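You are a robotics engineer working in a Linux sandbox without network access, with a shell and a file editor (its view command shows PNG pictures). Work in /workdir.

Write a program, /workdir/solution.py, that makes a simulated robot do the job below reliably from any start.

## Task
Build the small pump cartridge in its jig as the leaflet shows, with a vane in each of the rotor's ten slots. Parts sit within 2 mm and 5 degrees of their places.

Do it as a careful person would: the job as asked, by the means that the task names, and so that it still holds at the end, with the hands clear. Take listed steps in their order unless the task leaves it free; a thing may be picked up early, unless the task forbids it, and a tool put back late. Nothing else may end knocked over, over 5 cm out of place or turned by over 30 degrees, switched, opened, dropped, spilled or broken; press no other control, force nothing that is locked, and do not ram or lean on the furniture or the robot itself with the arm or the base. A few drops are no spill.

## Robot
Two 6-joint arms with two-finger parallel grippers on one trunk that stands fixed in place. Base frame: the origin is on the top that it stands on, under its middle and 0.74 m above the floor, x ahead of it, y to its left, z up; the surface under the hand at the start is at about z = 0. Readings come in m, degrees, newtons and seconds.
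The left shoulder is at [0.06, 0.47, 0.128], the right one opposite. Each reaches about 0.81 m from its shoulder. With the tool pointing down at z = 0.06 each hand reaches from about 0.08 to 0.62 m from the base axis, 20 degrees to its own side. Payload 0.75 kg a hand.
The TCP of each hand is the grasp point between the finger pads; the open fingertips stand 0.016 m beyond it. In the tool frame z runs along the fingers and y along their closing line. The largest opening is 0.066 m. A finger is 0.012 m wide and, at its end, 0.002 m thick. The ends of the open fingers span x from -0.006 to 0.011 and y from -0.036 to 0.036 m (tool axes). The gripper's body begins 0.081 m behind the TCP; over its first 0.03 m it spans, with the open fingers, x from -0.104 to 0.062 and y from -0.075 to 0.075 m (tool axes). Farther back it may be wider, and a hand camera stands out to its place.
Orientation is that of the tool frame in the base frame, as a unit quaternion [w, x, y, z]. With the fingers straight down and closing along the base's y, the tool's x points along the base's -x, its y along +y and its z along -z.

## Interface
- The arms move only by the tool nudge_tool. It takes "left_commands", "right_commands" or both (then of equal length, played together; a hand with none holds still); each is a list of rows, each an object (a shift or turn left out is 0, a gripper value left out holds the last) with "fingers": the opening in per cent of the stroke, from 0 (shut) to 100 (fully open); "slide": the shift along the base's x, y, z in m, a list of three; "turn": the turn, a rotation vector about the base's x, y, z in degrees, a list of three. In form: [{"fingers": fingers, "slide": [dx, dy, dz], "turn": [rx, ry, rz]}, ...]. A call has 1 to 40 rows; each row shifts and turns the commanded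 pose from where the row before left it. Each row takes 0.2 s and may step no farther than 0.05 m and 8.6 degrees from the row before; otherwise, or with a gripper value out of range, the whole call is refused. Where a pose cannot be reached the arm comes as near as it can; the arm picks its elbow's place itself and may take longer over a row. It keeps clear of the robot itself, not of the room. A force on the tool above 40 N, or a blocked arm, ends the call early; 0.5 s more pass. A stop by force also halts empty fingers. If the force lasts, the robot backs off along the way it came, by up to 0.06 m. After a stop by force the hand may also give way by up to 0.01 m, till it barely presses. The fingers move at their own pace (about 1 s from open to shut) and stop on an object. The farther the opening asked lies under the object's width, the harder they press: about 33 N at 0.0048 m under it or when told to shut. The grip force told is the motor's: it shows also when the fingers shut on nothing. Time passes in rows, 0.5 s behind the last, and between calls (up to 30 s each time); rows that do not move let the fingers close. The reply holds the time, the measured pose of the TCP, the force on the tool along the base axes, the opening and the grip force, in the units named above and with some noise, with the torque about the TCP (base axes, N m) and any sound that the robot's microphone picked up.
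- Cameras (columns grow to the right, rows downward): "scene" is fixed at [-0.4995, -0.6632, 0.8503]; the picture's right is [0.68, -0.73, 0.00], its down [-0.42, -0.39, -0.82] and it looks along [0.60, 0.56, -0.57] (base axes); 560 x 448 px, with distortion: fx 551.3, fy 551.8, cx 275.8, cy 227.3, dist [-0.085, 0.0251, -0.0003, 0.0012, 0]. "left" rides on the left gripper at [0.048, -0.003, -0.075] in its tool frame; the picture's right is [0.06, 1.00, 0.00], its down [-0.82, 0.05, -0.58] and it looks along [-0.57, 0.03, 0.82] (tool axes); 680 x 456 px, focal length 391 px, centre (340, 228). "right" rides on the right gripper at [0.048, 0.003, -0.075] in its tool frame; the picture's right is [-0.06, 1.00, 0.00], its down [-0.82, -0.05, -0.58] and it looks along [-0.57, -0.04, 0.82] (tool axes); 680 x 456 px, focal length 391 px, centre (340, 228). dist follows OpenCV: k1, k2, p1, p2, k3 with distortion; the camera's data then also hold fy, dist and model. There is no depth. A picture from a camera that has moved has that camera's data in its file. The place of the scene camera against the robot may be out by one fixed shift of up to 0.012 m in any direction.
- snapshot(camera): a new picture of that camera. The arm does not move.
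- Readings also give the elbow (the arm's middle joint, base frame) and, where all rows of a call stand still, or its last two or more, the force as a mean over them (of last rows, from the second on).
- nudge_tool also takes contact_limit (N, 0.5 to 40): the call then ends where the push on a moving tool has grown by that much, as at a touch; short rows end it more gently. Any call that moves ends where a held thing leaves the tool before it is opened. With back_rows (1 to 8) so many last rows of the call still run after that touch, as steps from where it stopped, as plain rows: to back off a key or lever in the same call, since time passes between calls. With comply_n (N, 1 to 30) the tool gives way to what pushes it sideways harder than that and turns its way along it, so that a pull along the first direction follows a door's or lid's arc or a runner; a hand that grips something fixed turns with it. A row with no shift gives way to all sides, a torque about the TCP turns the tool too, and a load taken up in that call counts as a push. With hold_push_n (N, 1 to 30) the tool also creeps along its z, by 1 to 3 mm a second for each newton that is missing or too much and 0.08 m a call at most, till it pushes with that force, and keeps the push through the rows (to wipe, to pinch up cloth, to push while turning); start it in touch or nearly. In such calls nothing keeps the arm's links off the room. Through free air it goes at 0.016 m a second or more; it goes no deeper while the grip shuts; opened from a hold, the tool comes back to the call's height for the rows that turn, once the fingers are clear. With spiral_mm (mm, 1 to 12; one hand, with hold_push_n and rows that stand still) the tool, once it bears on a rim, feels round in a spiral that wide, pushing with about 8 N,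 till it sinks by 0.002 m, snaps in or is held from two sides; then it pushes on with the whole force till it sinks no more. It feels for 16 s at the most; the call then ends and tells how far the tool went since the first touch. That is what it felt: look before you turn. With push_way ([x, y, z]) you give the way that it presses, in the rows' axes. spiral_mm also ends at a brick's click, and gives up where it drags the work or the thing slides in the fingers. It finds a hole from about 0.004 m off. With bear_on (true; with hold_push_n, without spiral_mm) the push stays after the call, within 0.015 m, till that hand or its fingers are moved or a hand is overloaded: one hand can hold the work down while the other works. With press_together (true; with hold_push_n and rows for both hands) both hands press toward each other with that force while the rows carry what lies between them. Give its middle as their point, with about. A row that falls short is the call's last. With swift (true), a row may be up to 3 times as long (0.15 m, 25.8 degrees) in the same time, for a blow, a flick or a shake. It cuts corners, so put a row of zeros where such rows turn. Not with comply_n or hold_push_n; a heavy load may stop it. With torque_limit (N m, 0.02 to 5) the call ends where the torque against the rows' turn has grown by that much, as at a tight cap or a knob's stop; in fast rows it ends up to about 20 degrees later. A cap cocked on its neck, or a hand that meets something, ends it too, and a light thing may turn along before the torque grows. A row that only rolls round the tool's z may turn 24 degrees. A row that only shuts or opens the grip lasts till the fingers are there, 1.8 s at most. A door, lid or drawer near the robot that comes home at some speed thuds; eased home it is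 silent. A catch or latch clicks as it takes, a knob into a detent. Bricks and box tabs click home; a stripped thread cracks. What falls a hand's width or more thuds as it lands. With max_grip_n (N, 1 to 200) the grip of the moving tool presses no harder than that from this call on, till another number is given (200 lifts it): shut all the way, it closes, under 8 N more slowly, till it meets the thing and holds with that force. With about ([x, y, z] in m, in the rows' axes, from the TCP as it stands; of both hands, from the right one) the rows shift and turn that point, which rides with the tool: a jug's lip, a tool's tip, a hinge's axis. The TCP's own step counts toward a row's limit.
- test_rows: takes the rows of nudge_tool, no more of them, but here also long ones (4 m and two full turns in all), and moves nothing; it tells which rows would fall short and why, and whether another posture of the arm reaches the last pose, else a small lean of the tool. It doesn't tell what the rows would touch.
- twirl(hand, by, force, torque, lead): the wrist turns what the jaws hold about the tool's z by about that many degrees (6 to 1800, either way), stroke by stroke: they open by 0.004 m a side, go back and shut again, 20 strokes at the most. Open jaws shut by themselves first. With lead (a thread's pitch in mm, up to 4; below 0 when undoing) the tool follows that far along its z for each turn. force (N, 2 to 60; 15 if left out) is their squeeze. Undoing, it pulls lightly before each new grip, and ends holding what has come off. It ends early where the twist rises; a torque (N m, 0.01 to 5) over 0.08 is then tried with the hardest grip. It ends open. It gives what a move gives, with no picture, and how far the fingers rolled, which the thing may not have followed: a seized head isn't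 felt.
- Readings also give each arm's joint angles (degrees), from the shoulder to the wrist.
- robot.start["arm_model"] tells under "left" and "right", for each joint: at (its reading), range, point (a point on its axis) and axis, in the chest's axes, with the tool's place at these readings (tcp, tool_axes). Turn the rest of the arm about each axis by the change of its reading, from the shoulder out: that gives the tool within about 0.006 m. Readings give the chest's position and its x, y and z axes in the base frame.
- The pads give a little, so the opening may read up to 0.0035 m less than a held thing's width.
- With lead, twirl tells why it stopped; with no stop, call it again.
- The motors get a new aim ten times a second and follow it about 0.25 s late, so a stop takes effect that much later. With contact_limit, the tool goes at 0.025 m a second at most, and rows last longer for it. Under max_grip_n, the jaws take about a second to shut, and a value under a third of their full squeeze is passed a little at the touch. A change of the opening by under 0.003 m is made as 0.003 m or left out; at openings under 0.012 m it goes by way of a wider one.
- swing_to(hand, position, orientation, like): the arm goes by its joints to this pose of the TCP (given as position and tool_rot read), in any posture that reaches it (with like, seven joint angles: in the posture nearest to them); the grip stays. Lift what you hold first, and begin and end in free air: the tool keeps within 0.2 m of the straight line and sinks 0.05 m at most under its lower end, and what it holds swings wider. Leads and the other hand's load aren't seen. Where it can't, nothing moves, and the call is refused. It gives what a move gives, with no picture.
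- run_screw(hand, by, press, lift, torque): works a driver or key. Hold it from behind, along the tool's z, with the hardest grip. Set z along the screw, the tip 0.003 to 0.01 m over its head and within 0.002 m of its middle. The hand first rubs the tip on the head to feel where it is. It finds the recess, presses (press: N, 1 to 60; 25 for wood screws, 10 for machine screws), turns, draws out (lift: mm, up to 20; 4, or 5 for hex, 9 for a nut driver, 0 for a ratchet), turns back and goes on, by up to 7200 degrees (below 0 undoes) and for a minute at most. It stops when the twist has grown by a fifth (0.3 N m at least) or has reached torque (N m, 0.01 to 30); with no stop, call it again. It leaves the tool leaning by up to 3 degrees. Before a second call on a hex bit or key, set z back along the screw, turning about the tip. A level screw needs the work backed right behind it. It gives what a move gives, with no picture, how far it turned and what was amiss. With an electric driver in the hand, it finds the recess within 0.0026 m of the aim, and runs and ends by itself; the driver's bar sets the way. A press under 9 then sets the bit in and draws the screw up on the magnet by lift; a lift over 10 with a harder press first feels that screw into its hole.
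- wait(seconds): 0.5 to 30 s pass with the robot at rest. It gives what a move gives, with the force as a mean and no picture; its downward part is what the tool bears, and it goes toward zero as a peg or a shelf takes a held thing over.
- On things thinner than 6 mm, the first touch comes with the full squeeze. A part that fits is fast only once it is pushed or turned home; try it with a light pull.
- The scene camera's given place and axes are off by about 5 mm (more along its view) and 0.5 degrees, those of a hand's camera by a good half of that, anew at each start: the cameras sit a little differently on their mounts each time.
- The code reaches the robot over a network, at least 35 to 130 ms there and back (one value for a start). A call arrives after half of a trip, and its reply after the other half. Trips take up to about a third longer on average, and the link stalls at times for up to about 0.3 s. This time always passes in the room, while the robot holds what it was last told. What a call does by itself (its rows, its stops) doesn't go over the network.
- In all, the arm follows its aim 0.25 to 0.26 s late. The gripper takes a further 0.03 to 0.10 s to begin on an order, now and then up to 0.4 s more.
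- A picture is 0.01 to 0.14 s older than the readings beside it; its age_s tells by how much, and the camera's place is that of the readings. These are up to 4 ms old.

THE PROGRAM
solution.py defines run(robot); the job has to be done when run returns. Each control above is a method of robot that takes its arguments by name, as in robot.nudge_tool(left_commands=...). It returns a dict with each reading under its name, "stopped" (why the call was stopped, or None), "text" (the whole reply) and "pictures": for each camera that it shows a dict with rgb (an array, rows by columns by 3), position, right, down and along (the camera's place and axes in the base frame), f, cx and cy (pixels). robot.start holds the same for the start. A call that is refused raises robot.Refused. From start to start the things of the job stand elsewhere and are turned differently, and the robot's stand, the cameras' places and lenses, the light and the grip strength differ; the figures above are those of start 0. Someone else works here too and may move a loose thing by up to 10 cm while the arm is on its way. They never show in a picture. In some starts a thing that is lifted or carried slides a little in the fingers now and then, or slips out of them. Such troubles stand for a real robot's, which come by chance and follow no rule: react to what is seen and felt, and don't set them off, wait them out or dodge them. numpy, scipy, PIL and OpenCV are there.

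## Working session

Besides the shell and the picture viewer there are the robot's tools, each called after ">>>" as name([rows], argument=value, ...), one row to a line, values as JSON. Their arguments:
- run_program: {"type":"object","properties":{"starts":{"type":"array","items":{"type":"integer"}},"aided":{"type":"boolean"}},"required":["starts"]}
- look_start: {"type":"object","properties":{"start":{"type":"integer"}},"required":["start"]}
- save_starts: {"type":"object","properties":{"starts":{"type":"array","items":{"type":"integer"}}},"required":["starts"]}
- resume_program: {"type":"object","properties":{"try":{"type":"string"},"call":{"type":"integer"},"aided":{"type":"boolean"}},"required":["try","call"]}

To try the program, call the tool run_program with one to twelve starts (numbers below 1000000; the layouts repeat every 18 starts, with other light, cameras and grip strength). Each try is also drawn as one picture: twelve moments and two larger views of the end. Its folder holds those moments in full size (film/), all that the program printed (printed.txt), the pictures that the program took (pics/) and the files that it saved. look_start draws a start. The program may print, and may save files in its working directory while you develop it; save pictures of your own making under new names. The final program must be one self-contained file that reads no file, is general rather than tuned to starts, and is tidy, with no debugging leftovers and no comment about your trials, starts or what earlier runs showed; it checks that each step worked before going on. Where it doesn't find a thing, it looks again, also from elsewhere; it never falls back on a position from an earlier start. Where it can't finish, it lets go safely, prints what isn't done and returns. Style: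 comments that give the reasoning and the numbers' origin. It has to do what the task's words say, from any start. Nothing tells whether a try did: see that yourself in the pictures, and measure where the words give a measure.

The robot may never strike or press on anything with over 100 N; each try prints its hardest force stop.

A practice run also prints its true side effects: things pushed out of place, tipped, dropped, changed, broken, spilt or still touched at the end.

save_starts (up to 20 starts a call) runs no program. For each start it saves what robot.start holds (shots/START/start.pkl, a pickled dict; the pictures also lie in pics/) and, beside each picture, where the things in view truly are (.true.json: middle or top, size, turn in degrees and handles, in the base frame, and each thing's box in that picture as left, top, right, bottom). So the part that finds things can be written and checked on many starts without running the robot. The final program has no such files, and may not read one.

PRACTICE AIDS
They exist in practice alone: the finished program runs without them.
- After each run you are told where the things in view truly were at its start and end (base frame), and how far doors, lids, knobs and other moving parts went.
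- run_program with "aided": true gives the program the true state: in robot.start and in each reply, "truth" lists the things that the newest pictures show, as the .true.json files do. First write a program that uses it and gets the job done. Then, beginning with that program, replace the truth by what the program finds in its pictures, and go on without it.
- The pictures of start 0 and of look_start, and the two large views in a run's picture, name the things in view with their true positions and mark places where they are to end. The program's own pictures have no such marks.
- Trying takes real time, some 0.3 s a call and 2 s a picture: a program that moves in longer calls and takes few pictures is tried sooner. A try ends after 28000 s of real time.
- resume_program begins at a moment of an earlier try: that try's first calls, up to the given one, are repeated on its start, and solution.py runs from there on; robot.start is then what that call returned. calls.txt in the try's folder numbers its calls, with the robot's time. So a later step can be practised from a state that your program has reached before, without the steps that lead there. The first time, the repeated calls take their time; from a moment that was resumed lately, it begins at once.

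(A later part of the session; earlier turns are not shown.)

```bash
cd /workdir; cat src/i_run.py; cat src/f_parts.py
```

```text
# ---------------------------------------------------------------- the job

def run(robot):
    """The leaflet's steps in their order; its first, the plate, is in the jig already."""
    cell = Assembler(robot)
    steps = [("finding the parts", lambda: cell.survey([JIG, ROTOR, RING, COVER, BLOCK])),
             ("the rotor", lambda: cell.build_in("rotor")),
             ("the cam ring", lambda: cell.build_in("ring")),
             ("the vanes", cell.fit_vanes),
             ("turning the rotor to its place", cell.set_rotor),
             ("the cover", lambda: cell.build_in("cover")),
             ("setting the plate square", cell.square_up)]
    try:
        while steps:
            steps[0][1]()
            del steps[0]
        print("The pump cartridge is built.")
    except Trouble as trouble:
        print(f"Not done: {', '.join(name for name, _ in steps)}, as {trouble}.")
    for arm in cell.arms:
        with tolerating(f"Not done: drawing the {arm.side} hand back"):
            cell.park(arm)


# ---------------------------------------------------------------- putting one thing into another

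PUSH = 7.0      # how far the command goes below a rim; the arm presses with about 1 N for each mm
HOVER = 35.0    # height of the fingertips above a thing for the last look before it is gripped
IN_HAND = [2, 2, 2, 3, 3, 3]
# The pins' chamfers catch a hole from 1.2 mm off, so spots 1.5 mm apart leave no gap.
SPOTS = [np.zeros(2)] + [polar(1.5, angle)[:2] for angle in range(0, 360, 60)]


def grasp_at(point, depth, yaw, lean):
    """The tool pose that has the pads reach depth below a point on a thing's top."""
    axes = pointing_down(yaw, lean)
    return pose(point - UP * depth / 2 - axes @ (FINGERTIP - UP * depth / 2), axes)


def reach_for(arm, goal, back, tolerance):
    """Brings the open fingers down on both sides of a thing, from the shift back."""
    arm.come_down(pose(back) @ goal, 0.9)
    arm.come_down(goal, tolerance, tries=4)
    print('at grasp', twist_to(goal, arm.pose))  #D
    if arm.pose[2, 3] > goal[2, 3] + 3:
        arm.shunned.append(goal)
        raise Trouble("the fingers do not get down beside it")


def see_held(view, shape, held):
    """A held thing's pose in the tool frame. It may have slid along the pads or turned between them,
    and in a weak grip the ring pries them apart and droops."""
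    side = np.sign(held[1, 3])
    best = Sighting(None, 0.0, 0)
    for droop, down, turn in product((0, 7) if shape is RING else (0,), (0, 4, 8), (0, 8, -8, 16, -16)):
        slid = raised(view.tool @ pose(axes=rot([side * droop, turn, 0])) @ held, -down)
        best = max(best, view.fit(shape, slid, IN_HAND, reaches=WIDE), key=lambda s: s.score)
        if best.score > GOOD:
            break
    if best.score < FAIR:
        raise Trouble("it does not sit in the fingers as it should")
    print('held', twist_to(np.eye(4), inv(view.tool @ held) @ best.pose))  #D
    return inv(view.tool) @ best.pose


def touch_down(arm, goal):
    """Lines up just above the pose at which a held thing meets its hole, and pushes lightly past it."""
    arm.come_down(raised(goal, 3), 0.6)
    print('  entry', twist_to(goal, arm.pose))  #D
    arm.creep(twist_to(arm.pose, raised(goal, -PUSH)), step=1.5)


def feel_in(arm, rim, held, depth):
    """Lowers a held part to the pose rim, where it meets the pins or the shaft, and on to a depth.
    Each move scatters by about 0.6 mm, so where it stays on them it is slid round under a light push."""
    touch_down(arm, rim @ inv(held))
    command = -PUSH
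    for spot in np.repeat(SPOTS, 3, axis=0):
        miss = apply(rim, (*spot, 0)) - (arm.pose @ held)[:3, 3]
        print('  feel', spot, twist_to(np.eye(4), inv(rim) @ arm.pose @ held), arm.force)  #D
        if miss[2] > depth:
            break
        way = np.r_[miss[:2] * min(1.0, 1.5 / norm(miss[:2])), 0, 0, 0, 0] * (norm(miss[:2]) > 0.35)
        way += arm.slack(way)
        way[2] = min(0.0, -miss[2] - PUSH - command)
        command += way[2]
        count = int(max(norm(way[:2]) / 0.6, -way[2] / 1.5)) + 1
        arm.play([way / count] * count)


def has_entered(T):
    """Whether a part, posed against the rim, is below it at both pins. Heights are good to 2 mm."""
    return apply(T, [(x, y, 0) for x, y in PIN_HOLES])[:, 2].max() < -3.5


def sink(arm, height, push=2 * PUSH, command=np.inf):
    """Lets the tool down to a height, or until it bears on something with about push newtons, and
    returns how far it stays above. A slight rocking keeps a close fit from wedging."""
    command = min(command, arm.pose[2, 3])
    for attempt in range(8):
        left = arm.pose[2, 3] - height
        print('  sink', round(left, 1), round(command - height, 1), PT(arm.pose), arm.force)  #D
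        way = min(left, push, command - arm.pose[2, 3] + push)
        if left < 1 or way < 1:
            break
        count = int(way / 1.5) + 1
        rocking = [np.r_[0, 0, 0, polar(0.6 * (attempt > 1), 90 * row)] for row in range(4 * (count // 4))]
        rocking += [np.zeros(6)] * (count % 4)
        arm.play([np.r_[-UP * way / count, 0, 0, 0] + rock for rock in rocking])
        command -= way
    return arm.pose[2, 3] - height


def swivel(arm, frame, turn):
    """Turns the hand about a frame's upright axis. Friction holds it back, so that takes several goes."""
    goal = frame @ level((0, 0, 0), turn) @ inv(frame) @ arm.pose
    for _ in range(5):
        arm.creep(twist_to(arm.pose, goal) * [1, 1, 0, 0, 0, 1], step=1.5)
        print('turned', twist_to(goal, arm.pose), arm.force)  #D
        if abs(twist_to(arm.pose, goal)[5]) < 0.5:
            break


# ---------------------------------------------------------------- rotor, ring and cover

# built: how it looks in its place; top, width: of what is gripped; depth: how far the fingertips
# reach below that top; opening: of the fingers before; seat: the height of its underside when built
# in; entry: the height at which it first meets the jig; release: how far above its seat it is let
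# go (the finger in the ring's bore cannot pass the rotor); reach: how far out an arm can lift it
Part = namedtuple("Part", "shape built top width depth opening seat entry release reach")
PARTS = {"rotor": Part(ROTOR, ROTOR, BODY, 62.0, 18.0, STROKE, PLATE_TOP, SHAFT_TOP - 2, -0.5, 520.0),
         "ring": Part(RING, FILLED_RING, BODY, 12.9, 16.0, 30.0, PLATE_TOP, PIN_TOP, 18.0, 487.0),
         "cover": Part(COVER, COVER, BOSS_TOP, 36.6, 11.0, 52.0, STACK_TOP, PIN_TOP, -0.5, 530.0)}
# turn: of the part on the plate; clearing: where it is set down instead, to be taken anew from there
Plan = namedtuple("Plan", "cost arm grasp turn clearing", defaults=(np.inf, None, None, None, None))
CLEARINGS = [np.array([x, y, 0.0]) for x, y in product(range(140, 341, 40), range(-320, 321, 40))]


def grasps_for(part, steepest):
    """Ways to hold a part, in its own frame. Rotor and boss are held across; the ring is too wide
    for that and is held by its wall. The tool may lean about the line along which it closes."""
    leans = [0] + [sign * lean for lean in (10, 18, 25, 32, 40, 48, 55, 62) if lean <= steepest for sign in (1, -1)]
    for lean, yaw in product(leans, range(0, 360, 15)):
        if part.shape is not RING:
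            yield grasp_at(UP * part.top, part.depth, yaw, lean), 0.5 * abs(lean)
            continue
        for side in (-90, 90):
            way = polar(1, yaw + side)
            wall = (RING_RADIUS + cam_radius(yaw + side)) / 2
            yield grasp_at(UP * part.top + way * wall, part.depth, yaw, lean), 0.5 * abs(lean) + 6 * abs(way[0])


class Builder(Bench):
    """Puts the large parts on the plate."""

    def __init__(self, robot):
        super().__init__(robot)
        self.built = {}     # name: the part's shape and its pose on the plate

    def stack(self, without=()):
        """The plate with what is built on it."""
        return combined([(PLATE, np.eye(4))] + [body for name, body in self.built.items() if name not in without])

    def ready(self, arm):
        self.use(arm)
        if arm.jig is None:
            self.calibrate(arm, self.stack() if self.built else JIG)

    def see_jig(self, view, others=(), loaded=False):
        """Renews the jig's place from a view, if that shows it well. The rotor may have turned, so
        it is left out as soon as the ring gives enough edges. Past a large part too little of the
        jig shows to tell its distance, so its height and tilt are then taken as known."""
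        shape, jig = self.stack(["rotor"] if "ring" in self.built else []), upright(self.active.jig)
        slack = [3, 3, 0.15, 0.15, 0.15, 0.7] if loaded else [5, 5, 4, 0.7, 0.7, 1.5]
        if len(view.outline(shape, jig, others)[0]) < 60:
            return False
        sighting = view.fit(shape, jig, slack, others, WIDE)
        if sighting.score < GOOD:
            sighting = max(sighting, view.find(shape, jig, 20, slack, 7 if loaded else 16, others, count=3),
                           key=lambda s: s.score)
        if sighting.score < FAIR or sighting.seen < 50:
            return False
        self.places["jig"] = sighting.pose
        if not loaded:
            self.active.jig = sighting.pose
        return True

    def lifting_cost(self, arm, part, tool, ignoring=()):
        """How awkward it is to hold a part at a pose of the tool, and to lift it from there."""
        ignoring = [part.shape.name, *ignoring]
        cost = self.cost(arm, tool, part.opening, ignoring)
        if cost < np.inf:
            cost += arm.strain(at_height(tool, TRAVEL_HEIGHT), part.reach)
            cost += self.crowding(backed(tool, part.depth + HOVER), part.opening, ignoring) / 2
        return cost

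    def plan_direct(self, part, place):
        """The best arm, grasp and turn for taking a part from a place to the jig. The ring's lean
        stays small enough for the camera to see its top while it is held."""
        best, jig = Plan(), self.places["jig"]
        for arm in self.arms:
            if norm(place[:2, 3] - arm.chain.shoulder[:2]) > 700:
                continue
            for grasp, cost in grasps_for(part, 32 if part.shape is RING else 48):
                cost += (arm is not self.active) * 5
                if cost < best.cost:
                    cost += self.lifting_cost(arm, part, place @ grasp)
                for turn in np.arange(90 if part.shape is ROTOR else 0, 450, part.shape.period):
                    if cost >= best.cost:
                        break
                    goal = jig @ level(UP * part.seat, turn) @ grasp
                    if part.shape is ROTOR and abs((inv(jig) @ goal)[0, 1]) > 0.6:
                        continue    # the fingers would come down on the pins
                    total = cost + self.lifting_cost(arm, part, goal, ["jig"])
                    if total < best.cost:
                        best = Plan(total, arm, grasp, turn)
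        return best

    def plan_detour(self, part, place):
        """The best way of taking a part from a place to a clear one, from which an arm can bring it to the jig."""
        def effort(arm, point, ignoring=()):
            return min(self.lifting_cost(arm, part, grasp_at(point + UP * part.top, 0, yaw, -20), ignoring)
                       for yaw in range(0, 360, 45))
        # A ring that hangs on a pin comes free only if it is taken at its low side.
        ways = [(cost + 8 * place[2, :2] @ grasp[:2, 3] + self.lifting_cost(arm, part, place @ grasp), arm, grasp)
                for arm in self.arms if norm(place[:2, 3] - arm.chain.shoulder[:2]) < 750
                for grasp, cost in grasps_for(part, 62)]
        cost, arm, grasp = min(ways, key=lambda way: way[0], default=Plan()[:3])
        builders = [(effort(other, apply(self.places["jig"], UP * part.seat), ["jig"]), other) for other in self.arms]
        best = Plan()
        for point in CLEARINGS:
            # 95 mm keep the part clear of the jig's foot and the block's corners too.
            if cost < np.inf and min(self.gaps([point], [part.shape.name])) > 95:
                onward = min((at_jig + effort(other, point) for at_jig, other in builders if at_jig < FAR), default=FAR)
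                for turn in (0, -30, 30, -60, 60):
                    clearing = level(point + UP * self.places["jig"][2, 3], yaw_of(place) + turn)
                    total = cost + (self.lifting_cost(arm, part, clearing @ grasp) + onward) / 5
                    if total < best.cost:
                        best = Plan(total, arm, grasp, None, clearing)
        return best

    def plan(self, part):
        """Straight to the jig; from a very awkward place, or from where it lies askew on the jig,
        by way of a handier one."""
        place = self.places[part.shape.name]
        if place[2, 3] > JIG_TOP:
            return self.plan_detour(part, place)
        direct = self.plan_direct(part, place)
        detour = self.plan_detour(part, place) if direct.cost > AWKWARD else Plan()
        if detour.arm and max(detour.cost, self.plan_direct(part, detour.clearing).cost) < direct.cost - 15:
            return detour
        return direct

    def take(self, part):
        """Finds a part and grips it. Returns the plan and the part's pose in the tool frame."""
        shape = part.shape
        arm = self.plan(part).arm or self.active
        self.ready(arm)
        self.locate(arm, shape, [(self.stack(), self.places["jig"])])
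        plan = self.plan(part)
        arm = plan.arm
        if arm is None:
            raise Trouble("it is out of reach")
        self.ready(arm)
        print('PLAN', shape.name, plan.cost, arm.side, plan.turn, None if plan.clearing is None else P(plan.clearing), 'lean', np.degrees(np.arcsin(-plan.grasp[2, 0])))  #D
        view = arm.look_from(backed(self.places[shape.name] @ plan.grasp, part.depth + HOVER), part.opening)
        sighting = view.find(shape, self.places[shape.name], 15, ROUGH, 5, [(self.stack(), self.places["jig"])])
        if sighting.score < FAIR:
            raise Trouble("it is no longer where it was")
        reach_for(arm, sighting.pose @ plan.grasp, sighting.pose[:3, 2] * (part.depth + 5), 1.5)
        arm.take_hold(part.width)
        return plan, inv(arm.pose) @ sighting.pose

    def put(self, part, plan, held):
        """Carries the held part to the jig and lowers it to its seat."""
        arm, shape = plan.arm, part.shape

        def seat(height):
            return self.places["jig"] @ level(UP * height, plan.turn)

        def blindness(T):
            """The part hides the jig from right above it, so the jig is first seen from beside."""
            seen = view.foreseen(T).outline(self.stack(), self.places["jig"], [(shape, T @ held)])[0]
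            return (self.cost(arm, T, ignoring=[shape.name]) + arm.strain(T, part.reach) - min(len(seen), 200) / 2
                    + 0.5 * norm(((T @ held) - seat(0))[:2, 3]))

        def look():
            nonlocal held
            view = arm.look()
            held = see_held(view, shape, held)
            return self.see_jig(view, [(shape, view.tool @ held)], loaded=True)

        def goes_in():
            """It may give way in the fingers, so only a look tells whether it has followed the hand down."""
            nonlocal held
            feel_in(arm, seat(part.entry), held, min(10.0, 0.7 * (part.entry - part.seat)))
            held = see_held(arm.look(), shape, held)
            print('REACHED', P(inv(seat(part.entry)) @ arm.pose @ held))  #D
            if has_entered(inv(seat(part.entry)) @ arm.pose @ held):
                return True
            # Lifted as it is, a part that hangs askew on one pin would lock; so it is set level on the way.
            arm.creep(twist_to(arm.pose, seat(part.entry + 12) @ inv(held)), step=1.5)
            return False
        view = arm.look()
        asides = sorted((nudged(seat(PIN_TOP + 25) @ inv(held), np.r_[polar(far, angle), 0, 0, 0])
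                         for far in (45, 70, 100) for angle in range(0, 360, 30)), key=blindness)
        arm.lift(45)
        for aside in asides[:5]:
            try:
                arm.travel(aside)
                seen = look()
                arm.go(seat(PIN_TOP + 22) @ inv(held), speed=15)
                arm.come_down(seat(part.entry + 10) @ inv(held), 1.5, tries=2)
                if (look() or seen) and goes_in():
                    # Pushed at one side, the ring may bind on the pins; let go, it slides on by itself.
                    sink(arm, (seat(part.seat + part.release) @ inv(held))[2, 3], PUSH if shape is RING else 2 * PUSH)
                    return
            except Halt:
                arm.play([])
            arm.lift(PIN_TOP + 20 - (arm.pose @ held)[2, 3])
        raise Trouble("it does not go in")

    def press(self, arm, point, height):
        """Pushes down with the shut fingertips from above a point until they are at a height."""
        goal = min((grasp_at(point, 0, yaw, lean) for lean in (0, -20) for yaw in range(0, 360, 30)),
                   key=lambda T: self.cost(arm, T, 0, ["jig"]))
        arm.travel(raised(goal, 25), opening=0.0)
        arm.come_down(raised(goal, 4), 1.0)
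        sink(arm, goal[2, 3] + height - point[2])
        arm.lift(45)

    def sits(self, part):
        """Looks whether a part sits in its place. One that hangs on the way there is pressed down."""
        arm, name, presses = self.active, part.shape.name, 0
        self.ready(arm)
        for view in self.views_of(arm, apply(arm.jig, UP * STACK_TOP), (170, 190, 170, 210)):
            jig = upright(arm.jig)
            sighting = best_of(part.built, [
                view.find(part.built, jig @ pose(UP * height), 8, [3, 3, 5, 2, 2, 10],
                          18 if part.shape is ROTOR else 7, [(self.stack(), jig)])
                for height in np.arange(part.seat, part.entry + 1, 7)])
            if sighting.score < FAIR:
                continue
            found = inv(jig) @ sighting.pose
            print('SEATED', name, P(found), sighting.score)  #D
            if found[2, 3] < part.seat + 3 and tilt_of(found) < 4:
                self.built[name] = part.built, level(UP * part.seat, yaw_of(found) if part.shape is ROTOR else 0)
                self.see_jig(view)
                return True
            if presses == 2 or not has_entered(raised(found, -part.entry)):
                break
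            radius = {"rotor": 16, "ring": 40, "cover": 14}[name]
            point = max(apply(sighting.pose, [[0, y, part.top] for y in (-radius, radius)]), key=lambda p: p[2])
            self.press(arm, point, jig[2, 3] + part.seat + part.top - 3)
            presses += 1
        return False

    def set_down(self, arm, goal, push=2 * PUSH):
        """Sets a held thing down at a pose of the tool, or failing that where the hand is."""
        try:
            arm.travel(raised(goal, 30))
            arm.come_down(raised(goal, 15), 0.6)
        finally:
            while arm.pose[2, 3] > goal[2, 3] + 30 and sink(arm, arm.pose[2, 3] - 25) < 10:
                pass
            sink(arm, goal[2, 3] - 2, push)

    def attempt(self, part):
        """One go at bringing a part to the jig. Its place is noted wherever it leaves the hand."""
        plan, held = self.take(part)
        arm, source = plan.arm, plan.arm.pose
        try:
            if plan.clearing is None:
                self.put(part, plan, held)
            else:
                arm.lift(45)
                self.set_down(arm, plan.clearing @ plan.grasp)
        except Trouble:
            if arm.holding:
                arm.shunned.append(source)
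                self.set_down(arm, source)
            raise
        finally:
            self.places[part.shape.name] = at_height(upright(arm.pose @ held), 0)

    def build_in(self, name):
        """Goes on until the part is seen in its place; even one that has slipped may have got there."""
        for _ in range(12):
            with tolerating(f"The {name}"):
                self.attempt(PARTS[name])
            with tolerating(f"The {name}"):
                self.active.let_go(45)
                if norm((self.places[name] - self.places["jig"])[:2, 3]) < 30 and self.sits(PARTS[name]):
                    del self.places[name]
                    return
                self.ready(self.active)   # a part that missed its place may have taken the plate round
                any(map(self.see_jig, self.views_of(self.active, apply(self.active.jig, UP * PLATE_TOP), (200, 220))))
        raise Trouble(f"the {name} could not be built in")

    def turn_stack(self, arm, turn):
        """Turns the plate with all that is on it, by the cover's boss."""
        cover = PARTS["cover"]
        grasps = [(pose(UP * cover.seat) @ grasp, cost) for grasp, cost in grasps_for(cover, 48)]
        grasp = min(grasps, key=lambda pair: pair[1] + self.cost(arm, arm.jig @ pair[0], cover.opening, ["jig"]))[0]
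        self.see_jig(arm.look_from(backed(arm.jig @ grasp, cover.depth + HOVER), cover.opening))
        reach_for(arm, arm.jig @ grasp, UP * (cover.depth + 5), 1.0)
        arm.take_hold(cover.width)
        swivel(arm, arm.jig, turn)
        arm.jig = self.places["jig"] = arm.jig @ level((0, 0, 0), turn)

    def square_up(self):
        """The plate turns freely in its jig, and a part that goes onto the pins may take it round
        by some degrees. From 2 degrees on it is turned back."""
        arm = self.active
        for view in self.views_of(arm, apply(arm.jig, UP * PLATE_TOP), (200, 220) * 4):
            if not self.see_jig(view):
                continue
            foot = view.find(FOOT, arm.jig, 3, [1, 1, 1, 0.3, 0.3, 10], 45, [(self.stack(), arm.jig)])
            if foot.score > FAIR and foot.seen >= 30:
                turn = yaw_of(inv(arm.jig) @ foot.pose)
                print('SQUARE', round(turn, 1))  #D
                if abs(turn) < 2:
                    return
                with tolerating("The plate"):
                    self.turn_stack(arm, turn)
                arm.let_go(45)
        raise Trouble("the plate is not seen to stand square in its jig")
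```

```bash
cd /workdir; cat src/a_head.py; cat src/d_arm.py
```

```text
"""Builds the small pump cartridge: rotor, cam ring, ten vanes, inlet cover.

Lengths are in mm and angles in degrees; poses are 4x4 matrices in the base frame.
"""
import copy
from collections import namedtuple
from contextlib import contextmanager
from itertools import product, starmap

import cv2
import numpy as np
from scipy.optimize import least_squares
from scipy.spatial.transform import Rotation

UP = np.array([0.0, 0.0, 1.0])


class Trouble(Exception):
    """A step that could not be done."""


class Slip(Trouble):
    """What a hand held has left it."""


class Halt(Trouble):
    """A move was ended by force. The command then falls back to where the arm is, and a loaded arm sags."""


@contextmanager
def tolerating(subject):
    """Tells what went wrong and goes on, so that the caller can try again."""
    try:
        yield
    except Trouble as trouble:
        print(f"{subject}: {trouble}.")


# ---------------------------------------------------------------- poses

def rot(vector):
    """Rotation matrix of a rotation vector in degrees."""
    return cv2.Rodrigues(np.radians(np.asarray(vector, float)))[0]


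def rotvec(matrix):
    return Rotation.from_matrix(matrix[:3, :3]).as_rotvec(degrees=True)


def pose(place=(0, 0, 0), axes=None):
    T = np.eye(4)
    T[:3, 3] = place
    if axes is not None:
        T[:3, :3] = axes
    return T


def level(place, yaw):
    """An upright pose."""
    return pose(place, rot(UP * yaw))


def inv(T):
    return pose(-T[:3, :3].T @ T[:3, 3], T[:3, :3].T)


def apply(T, points):
    return np.asarray(points, float) @ T[:3, :3].T + T[:3, 3]


def nudged(T, twist):
    """T shifted by twist[:3] and turned about its own origin by twist[3:], along the outer axes."""
    return pose(T[:3, 3] + twist[:3], rot(twist[3:]) @ T[:3, :3])


def twist_to(T, goal):
    """The twist with which nudged() takes T to goal."""
    return np.r_[goal[:3, 3] - T[:3, 3], rotvec(goal[:3, :3] @ T[:3, :3].T)]


def raised(T, height):
    return pose(T[:3, 3] + UP * height, T[:3, :3])


def at_height(T, height):
    return raised(T, height - T[2, 3])


def backed(T, height):
    """A tool pose drawn back along the fingers till it is that much higher. However the tool
    leans, what lay between them then stays in its camera's picture."""
    return T @ pose(UP * height / T[2, 2])


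def upright(T):
    return level(T[:3, 3], yaw_of(T))


def yaw_of(T):
    return np.degrees(np.arctan2(T[1, 0] - T[0, 1], T[0, 0] + T[1, 1]))


def tilt_of(T):
    return np.degrees(np.arccos(np.clip(T[2, 2], -1, 1)))


def wrap(angle, period=360.0):
    return (angle + period / 2) % period - period / 2


def polar(radius, angle, z=0.0):
    return np.array([radius * np.cos(np.radians(angle)), radius * np.sin(np.radians(angle)), z])


def bearing(vector):
    return np.degrees(np.arctan2(vector[1], vector[0]))


def norm(vector):
    return float(np.linalg.norm(vector))


def unit(vectors):
    return vectors / np.maximum(np.linalg.norm(vectors, axis=-1, keepdims=True), 1e-9)


def pointing_down(yaw, lean=0.0):
    """Tool axes with the fingers down. The camera then looks along the bearing yaw;
    a positive lean swings the fingertips back under it, so that it looks more steeply."""
    return rot(UP * yaw) @ rot([0, 180 + lean, 0])



# ---------------------------------------------------------------- the arms

JOINTS = [0, 1, 3, 4, 5, 6]       # of the seven readings, the third belongs to no joint
STROKE = 66.0
TRAVEL_HEIGHT = 150.0             # of the TCP: whatever hangs from it then clears the pins by 25 mm
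# Friction: a moving joint trails its command by this much, and rests while the command is nearer.
PLAY = np.array([0.18, 0.63, 0.45, 0.22, 0.28, 0.32])
BASE_LIMIT = 77.5                 # turned a degree less than this, an arm meets the robot's body
HAND_MIDDLE = -117 * UP           # in the tool frame: where the weight of the wrist, the hand and a part acts
# The gripper's rail, bracket and camera in the tool frame, as the other hand's camera shows them.
GRIPPER_BODY = np.array([[x, y, -81] for x in (-22, 22) for y in range(-75, 76, 25)]
                        + [[x, y, -102] for x in (-104, -75, -45) for y in (-40, 0, 40)]
                        + [[x, y, z] for x, z in ((44, -68), (64, -80)) for y in (-15, 15)])


def gripper_hull(opening):
    """Points on the outside of the gripper and its fingers, in the tool frame."""
    fingers = [[x, side * (opening / 2 + y), z] for side in (-1, 1)
               for x, y, z in ((-2, 2, 15), (9, 2, 15), (-12, 15, -15), (14, 15, -15), (-20, 35, -45), (22, 35, -45))]
    return np.vstack([GRIPPER_BODY, fingers])


class Chain:
    """An arm's kinematics."""

    def __init__(self, model, chest):
        self.home = np.array(model["at"])[JOINTS]
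        self.limits = np.array(model["range"])[JOINTS]
        self.limits[0, 1] = BASE_LIMIT
        self.limits[2, 0] += 33   # this bend in the elbow keeps 15 mm of reach in hand for the command's lead
        self.points = np.array(model["point"])[JOINTS] * 1000 + chest
        self.axes = unit(np.array(model["axis"])[JOINTS])
        self.tool = pose(np.array(model["tcp"]) * 1000 + chest,
                         Rotation.from_matrix(np.array(model["tool_axes"]).T).as_matrix())
        self.shoulder = self.points[1]

    def forward(self, angles):
        """The tool's pose and its Jacobian."""
        T, points, axes = np.eye(4), [], []
        for point, axis, change in zip(self.points, self.axes, angles - self.home):
            points.append(apply(T, point))
            axes.append(T[:3, :3] @ axis)
            turn = rot(axis * change)
            T = T @ pose(point - turn @ point, turn)
        T = T @ self.tool
        return T, np.vstack([np.radians(np.cross(axes, T[:3, 3] - np.array(points))).T, np.transpose(axes)])

    def solve(self, goal):
        """Joint angles for a pose in the elbow-up posture, or None if it is out of reach."""
        angles = np.array([bearing(goal[:3, 3] - self.shoulder) * self.axes[0, 2], 0, 80, 0, 100, 0])
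        T, jacobian = self.forward(angles)
        angles[5] += wrap(yaw_of(goal @ inv(T))) * np.sign(jacobian[5, 5])
        for _ in range(16):
            T, jacobian = self.forward(angles)
            miss = twist_to(T, goal)
            if norm(miss) < 0.01:
                return np.r_[angles[:5], wrap(angles[5])]
            change = np.linalg.solve(jacobian.T @ jacobian + 1e-3 * np.eye(6), jacobian.T @ miss)
            angles += change * min(1.0, 25 / abs(change).max())
        return None

    def margin(self, angles):
        """Degrees to the nearest joint limit."""
        return min((angles - self.limits[:, 0]).min(), (self.limits[:, 1] - angles).min())


class Arm:
    """One arm with its camera. self.pose is the TCP's reading, corrected by the joint offsets
    found so far. Every move is sent as the difference between a goal and that pose, so sag and
    friction make the arm stop short rather than overshoot."""

    def __init__(self, robot, side):
        self.robot, self.side = robot, side
        self.sign = 1 if side == "left" else -1
        self.chain = Chain(robot.start["arm_model"][side], np.array(robot.start["chest position"]) * 1000)
        self.offsets, self.mount_known = np.zeros(6), False
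        self.jig = None           # where this arm, once calibrated, sees the jig; the two differ by up to 25 mm
        self.holding = 0.0        # the opening, while something is held
        self.lead = np.zeros(6)   # how far each joint's command is ahead of it, apart from the sag
        self.shunned = []         # poses that it failed to get to
        along = unit(np.array([-0.5738, 0.0345 * self.sign, 0.8183]))
        down = unit(np.cross(along, [0.06 * self.sign, 0.9982, 0]))
        self.mount = pose([47.6, -2.9 * self.sign, -75.7], np.array([np.cross(down, along), down, along]).T)
        self.note(robot.start)
        self.calibrate_mount(robot.start["pictures"][side])

    def note(self, reply):
        w, x, y, z = reply[f"{self.side}_tool_rot"]
        self.reading = pose(np.array(reply[f"{self.side}_position"]) * 1000,
                            Rotation.from_quat([x, y, z, w]).as_matrix())
        self.angles = np.array(reply[f"{self.side}_joint angles"])[JOINTS]
        self.opening = reply[f"{self.side}_gripper_width"] * 1000
        self.force = np.array(reply[f"{self.side}_force"])
        self.halted = reply["stopped"]
        self.stopped = self.halted or next((reply[key] for key in reply if "out of reach" in key), None)
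        self.reply = reply  #D

    def corrected(self, reading, angles, offsets):
        return reading @ inv(self.chain.forward(angles)[0]) @ self.chain.forward(angles + offsets)[0]

    @property
    def pose(self):
        return self.corrected(self.reading, self.angles, self.offsets)

    # ------------------------------------------------------------ moving

    def in_joints(self, twists):
        return np.linalg.solve(self.chain.forward(self.angles)[1], np.transpose(twists)).T

    def play(self, twists, opening=None, rest=1):
        """Sends one row for each twist, then some that stand still while the arm catches up."""
        rows = [{"slide": (twist[:3] / 1000).tolist(), "turn": twist[3:].tolist()} for twist in twists]
        rows += [{} for _ in range(rest)]
        if opening is not None:
            rows[0]["fingers"] = float(np.clip(100 * opening / STROKE, 0, 100))
            self.holding = 0.0
        before = self.reading
        for first in range(0, len(rows), 40):
            try:
                self.note(self.robot.nudge_tool(**{f"{self.side}_commands": rows[first:first + 40]}))
            except self.robot.Refused as refusal:
                raise Trouble(f"a move was refused: {refusal}") from refusal
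            if self.stopped:
                break
        self.track_lead(self.in_joints(np.reshape(twists, (-1, 6))), self.in_joints(twist_to(before, self.reading)))
        if self.opening < 0.6 * self.holding:
            self.holding = 0.0
            raise Slip("it slipped out of the fingers")
        if self.halted:
            raise Halt(self.halted)

    def track_lead(self, steps, went):
        """Over a short move the readings tell the lead; over a long one the sag changes too much."""
        if self.stopped:
            self.lead = np.zeros(6)
        elif abs(steps).sum(0).max() < 3:
            lead = np.clip(self.lead + steps.sum(0) - went, -1.2 * PLAY, 1.2 * PLAY)
            self.lead = np.where(abs(went) > 0.25, (lead + PLAY * np.sign(went)) / 2, lead)
        else:
            for step in steps:
                self.lead = np.clip(self.lead + step, -PLAY, PLAY)

    def slack(self, twist):
        """The row that takes up the play of those joints that the twist is going to move."""
        wanted = self.in_joints(twist)
        way = np.sign(wanted)
        missing = way * np.maximum(PLAY - way * self.lead, 0) * np.minimum(abs(wanted) / 0.12, 1)
        return self.chain.forward(self.angles)[1] @ missing

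    def creep(self, twist, step=3.0):
        """A short, straight move, slow enough for the arm not to swing on at its end."""
        count = int(max(norm(twist[:3]) / step, norm(twist[3:]) / 3)) + 1
        self.play([self.slack(twist)] + [twist / count] * count)

    def lift(self, height):
        self.creep(np.r_[UP * max(height, 0), 0, 0, 0], step=6)

    def come_down(self, goal, tolerance, tries=6):
        """Steps down to a pose, correcting sideways on the way. Turning back up would cost the
        shoulder's whole play and shake the rest, so the pose may end a little low."""
        for _ in range(tries):
            miss = twist_to(self.pose, goal)
            if norm(miss[:2]) < tolerance and miss[2] > -1.5 and norm(miss[3:]) < 1:
                break
            miss[2] = min(0.0, miss[2] if miss[2] > -4 else 0.75 * miss[2])
            self.creep(miss)

    def go(self, *goals, speed=35.0, opening=None):
        """Legs through the goals, eased in and out. A short leg is straight. A long one swings as
        the joints do, which keeps them inside their ranges, but its height changes evenly."""
        path, angles = [self.reading], self.angles
        for goal in goals:
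            end = self.chain.solve(goal)
            if end is None:
                raise Trouble(f"the {self.side} arm cannot reach {np.round(goal[:3, 3])}")
            end = end - self.offsets
            here, there = path[-1], self.chain.forward(end)[0]
            rounding = twist_to(self.chain.forward(angles)[0], here)
            way = twist_to(here, there)
            count = int(1.5 * max(norm(way[:3]) / speed, max(norm(way[3:]), *abs(end - angles)[3:]) / 7)) + 1
            for t in np.arange(1, count + 1) / count:
                t = t * t * (3 - 2 * t)
                T = nudged(self.chain.forward(angles + t * (end - angles))[0], rounding * (1 - t))
                even = slice(0 if norm(way[:2]) < 40 else 2, 3)
                T[even, 3] = here[even, 3] + t * way[even]
                path.append(T)
            angles = end
        twists = []
        for a, b in zip(path, path[1:]):
            twist = twist_to(a, b)
            parts = int(max(norm(twist[:3]) / 49, norm(twist[3:]) / 8.4)) + 1
            twists += [twist / parts] * parts
        self.play(twists, opening)

    def above(self, T):
        """Where to turn from going up to going across; a little lower if the arm cannot rise that far."""
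        for height in (TRAVEL_HEIGHT, TRAVEL_HEIGHT - 20, TRAVEL_HEIGHT - 40):
            if height > T[2, 3] + 12 and self.margin(at_height(T, height)) > min(0, self.margin(T)) - 0.5:
                return at_height(T, height)
        return T

    def travel(self, goal, opening=None):
        """Up, across above everything on the bench, and down to the goal. At the edge of its
        reach the arm may break off a row; it then goes on from there."""
        for _ in range(4 * (self.chain.solve(goal) is not None)):
            here = self.pose
            corners = [corner for T in (here, goal) for corner in [self.above(T)] if corner is not T]
            if norm((goal - here)[:2, 3]) < 25 and norm(rotvec(goal @ inv(here))) < 20:
                corners = []
            try:
                self.go(*corners, goal, opening=opening)
            except Halt:
                self.lift((self.above(self.pose) - self.pose)[2, 3])
                continue
            if not self.stopped or norm((goal - self.pose)[:3, 3]) < 20:
                return
        self.shunned.append(goal)
        raise Trouble(f"the {self.side} arm does not get there")

    def grip(self, opening):
        """Moves the fingers alone and waits until they stand still."""
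        self.play([], opening, rest=2)
        for _ in range(4):
            before = self.opening
            self.play([], rest=1)
            if abs(self.opening - before) < 0.3:
                break

    def take_hold(self, width):
        """Shuts the fingers on something of about that width."""
        self.grip(0.0)
        if abs(self.opening - width) > min(3.0, 0.6 * width):
            raise Trouble(f"the fingers shut to {self.opening:.1f} mm instead of {width:.1f} mm")
        self.holding = self.opening

    def let_go(self, lift):
        """Opens just enough to come free, as other things may stand close by, and draws back.
        A hand that was pressing may jolt as it opens; the stop that follows takes the push away."""
        opening = max(14.0, self.opening + 11)
        try:
            self.grip(opening)
        except Halt:
            self.grip(opening)
        self.lift(lift)

    # ------------------------------------------------------------ choosing poses

    def margin(self, goal):
        angles = self.chain.solve(goal)
        return -np.inf if angles is None else self.chain.margin(angles - self.offsets)

    def strain(self, goal, reach=np.inf):
        """How awkward a pose is for the joints; infinite if it is out of reach. With the elbow bent
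        by under 50 degrees the hand wanders by several mm in small moves, and sooner under a load.
        reach is how far out the middle of the hand may be for the shoulder still to lift that load."""
        angles = self.chain.solve(goal)
        margin = 0 if angles is None else self.chain.margin(angles - self.offsets)
        if margin < 2.5:
            return np.inf
        stretch = max(0, (70 if reach < np.inf else 60) - angles[2])
        overload = max(0, norm((apply(goal, HAND_MIDDLE) - self.chain.shoulder)[:2]) - reach + 25)
        failures = sum(norm(twist_to(T, goal) * [1, 1, 0.3, 1, 1, 1]) < 30 for T in self.shunned)
        return (2 * max(0, 8 - margin) + 0.02 * abs(angles - self.angles).sum() + 0.1 * stretch ** 2
                + 0.05 * overload ** 2 + 80 * failures)

    def aimed_at(self, point, distance, yaw, lean):
        """The tool pose that shows a point in the free part of the picture, above the fingertips."""
        axes = pointing_down(yaw, lean)
        ray = self.mount[:3, :3] @ unit(np.array([0, -0.2, 1]))
        return pose(point - axes @ (self.mount[:3, 3] + distance * ray), axes)

    # ------------------------------------------------------------ seeing

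    def look(self):
        self.play([])   # a picture may be older than the readings, so stand still first
        picture = self.robot.snapshot(camera=self.side)["pictures"][self.side]
        if not self.mount_known and self.opening > STROKE - 1:
            self.calibrate_mount(picture)
        return View(picture, self.pose, self.mount, self.opening)

    def look_from(self, goal, opening):
        """A close view. Coming from farther out, where it sags more, the arm may arrive 30 mm high."""
        self.travel(goal, opening)
        if norm((goal - self.pose)[:3, 3]) > 10:
            self.come_down(goal, 0, tries=1)
        return self.look()

    def calibrate_mount(self, picture):
        """The camera sits some 2 mm differently each time; the open fingers' outline tells how."""
        view = View(picture, np.eye(4), self.mount, None)
        fingers = view.fit(finger_shape(self.opening), np.eye(4), [3, 3, 3, 0.25, 0.25, 0.25],
                           reaches=(30, 20, 12, 8, 5, 3, 2, 2))
        if fingers.score > 0.8:
            self.mount, self.mount_known = inv(fingers.pose) @ self.mount, True

    def calibrate_joints(self, records):
        """Finds the joint offsets under which all sightings of one thing agree and show it level
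        on the bench. A record is a reading, its joint angles and the thing in the tool frame.
        Returns the thing's pose."""
        def misses(x):
            landmark = level(x[6:9], x[9])
            errors = [twist_to(landmark, self.corrected(reading, angles, x[:6]) @ thing) / [0.4, 0.4, 0.4, 0.3, 0.3, 0.2]
                      for reading, angles, thing in records]
            return np.r_[np.ravel(errors), x[:6] / [1, 1, 1, 2, 2, 2], x[8] / 4]
        first = records[0][0] @ records[0][2]
        x = least_squares(misses, np.r_[self.offsets, first[:3, 3], yaw_of(first)], loss="soft_l1").x
        self.offsets = x[:6]
        return level(x[6:9], x[9])
```

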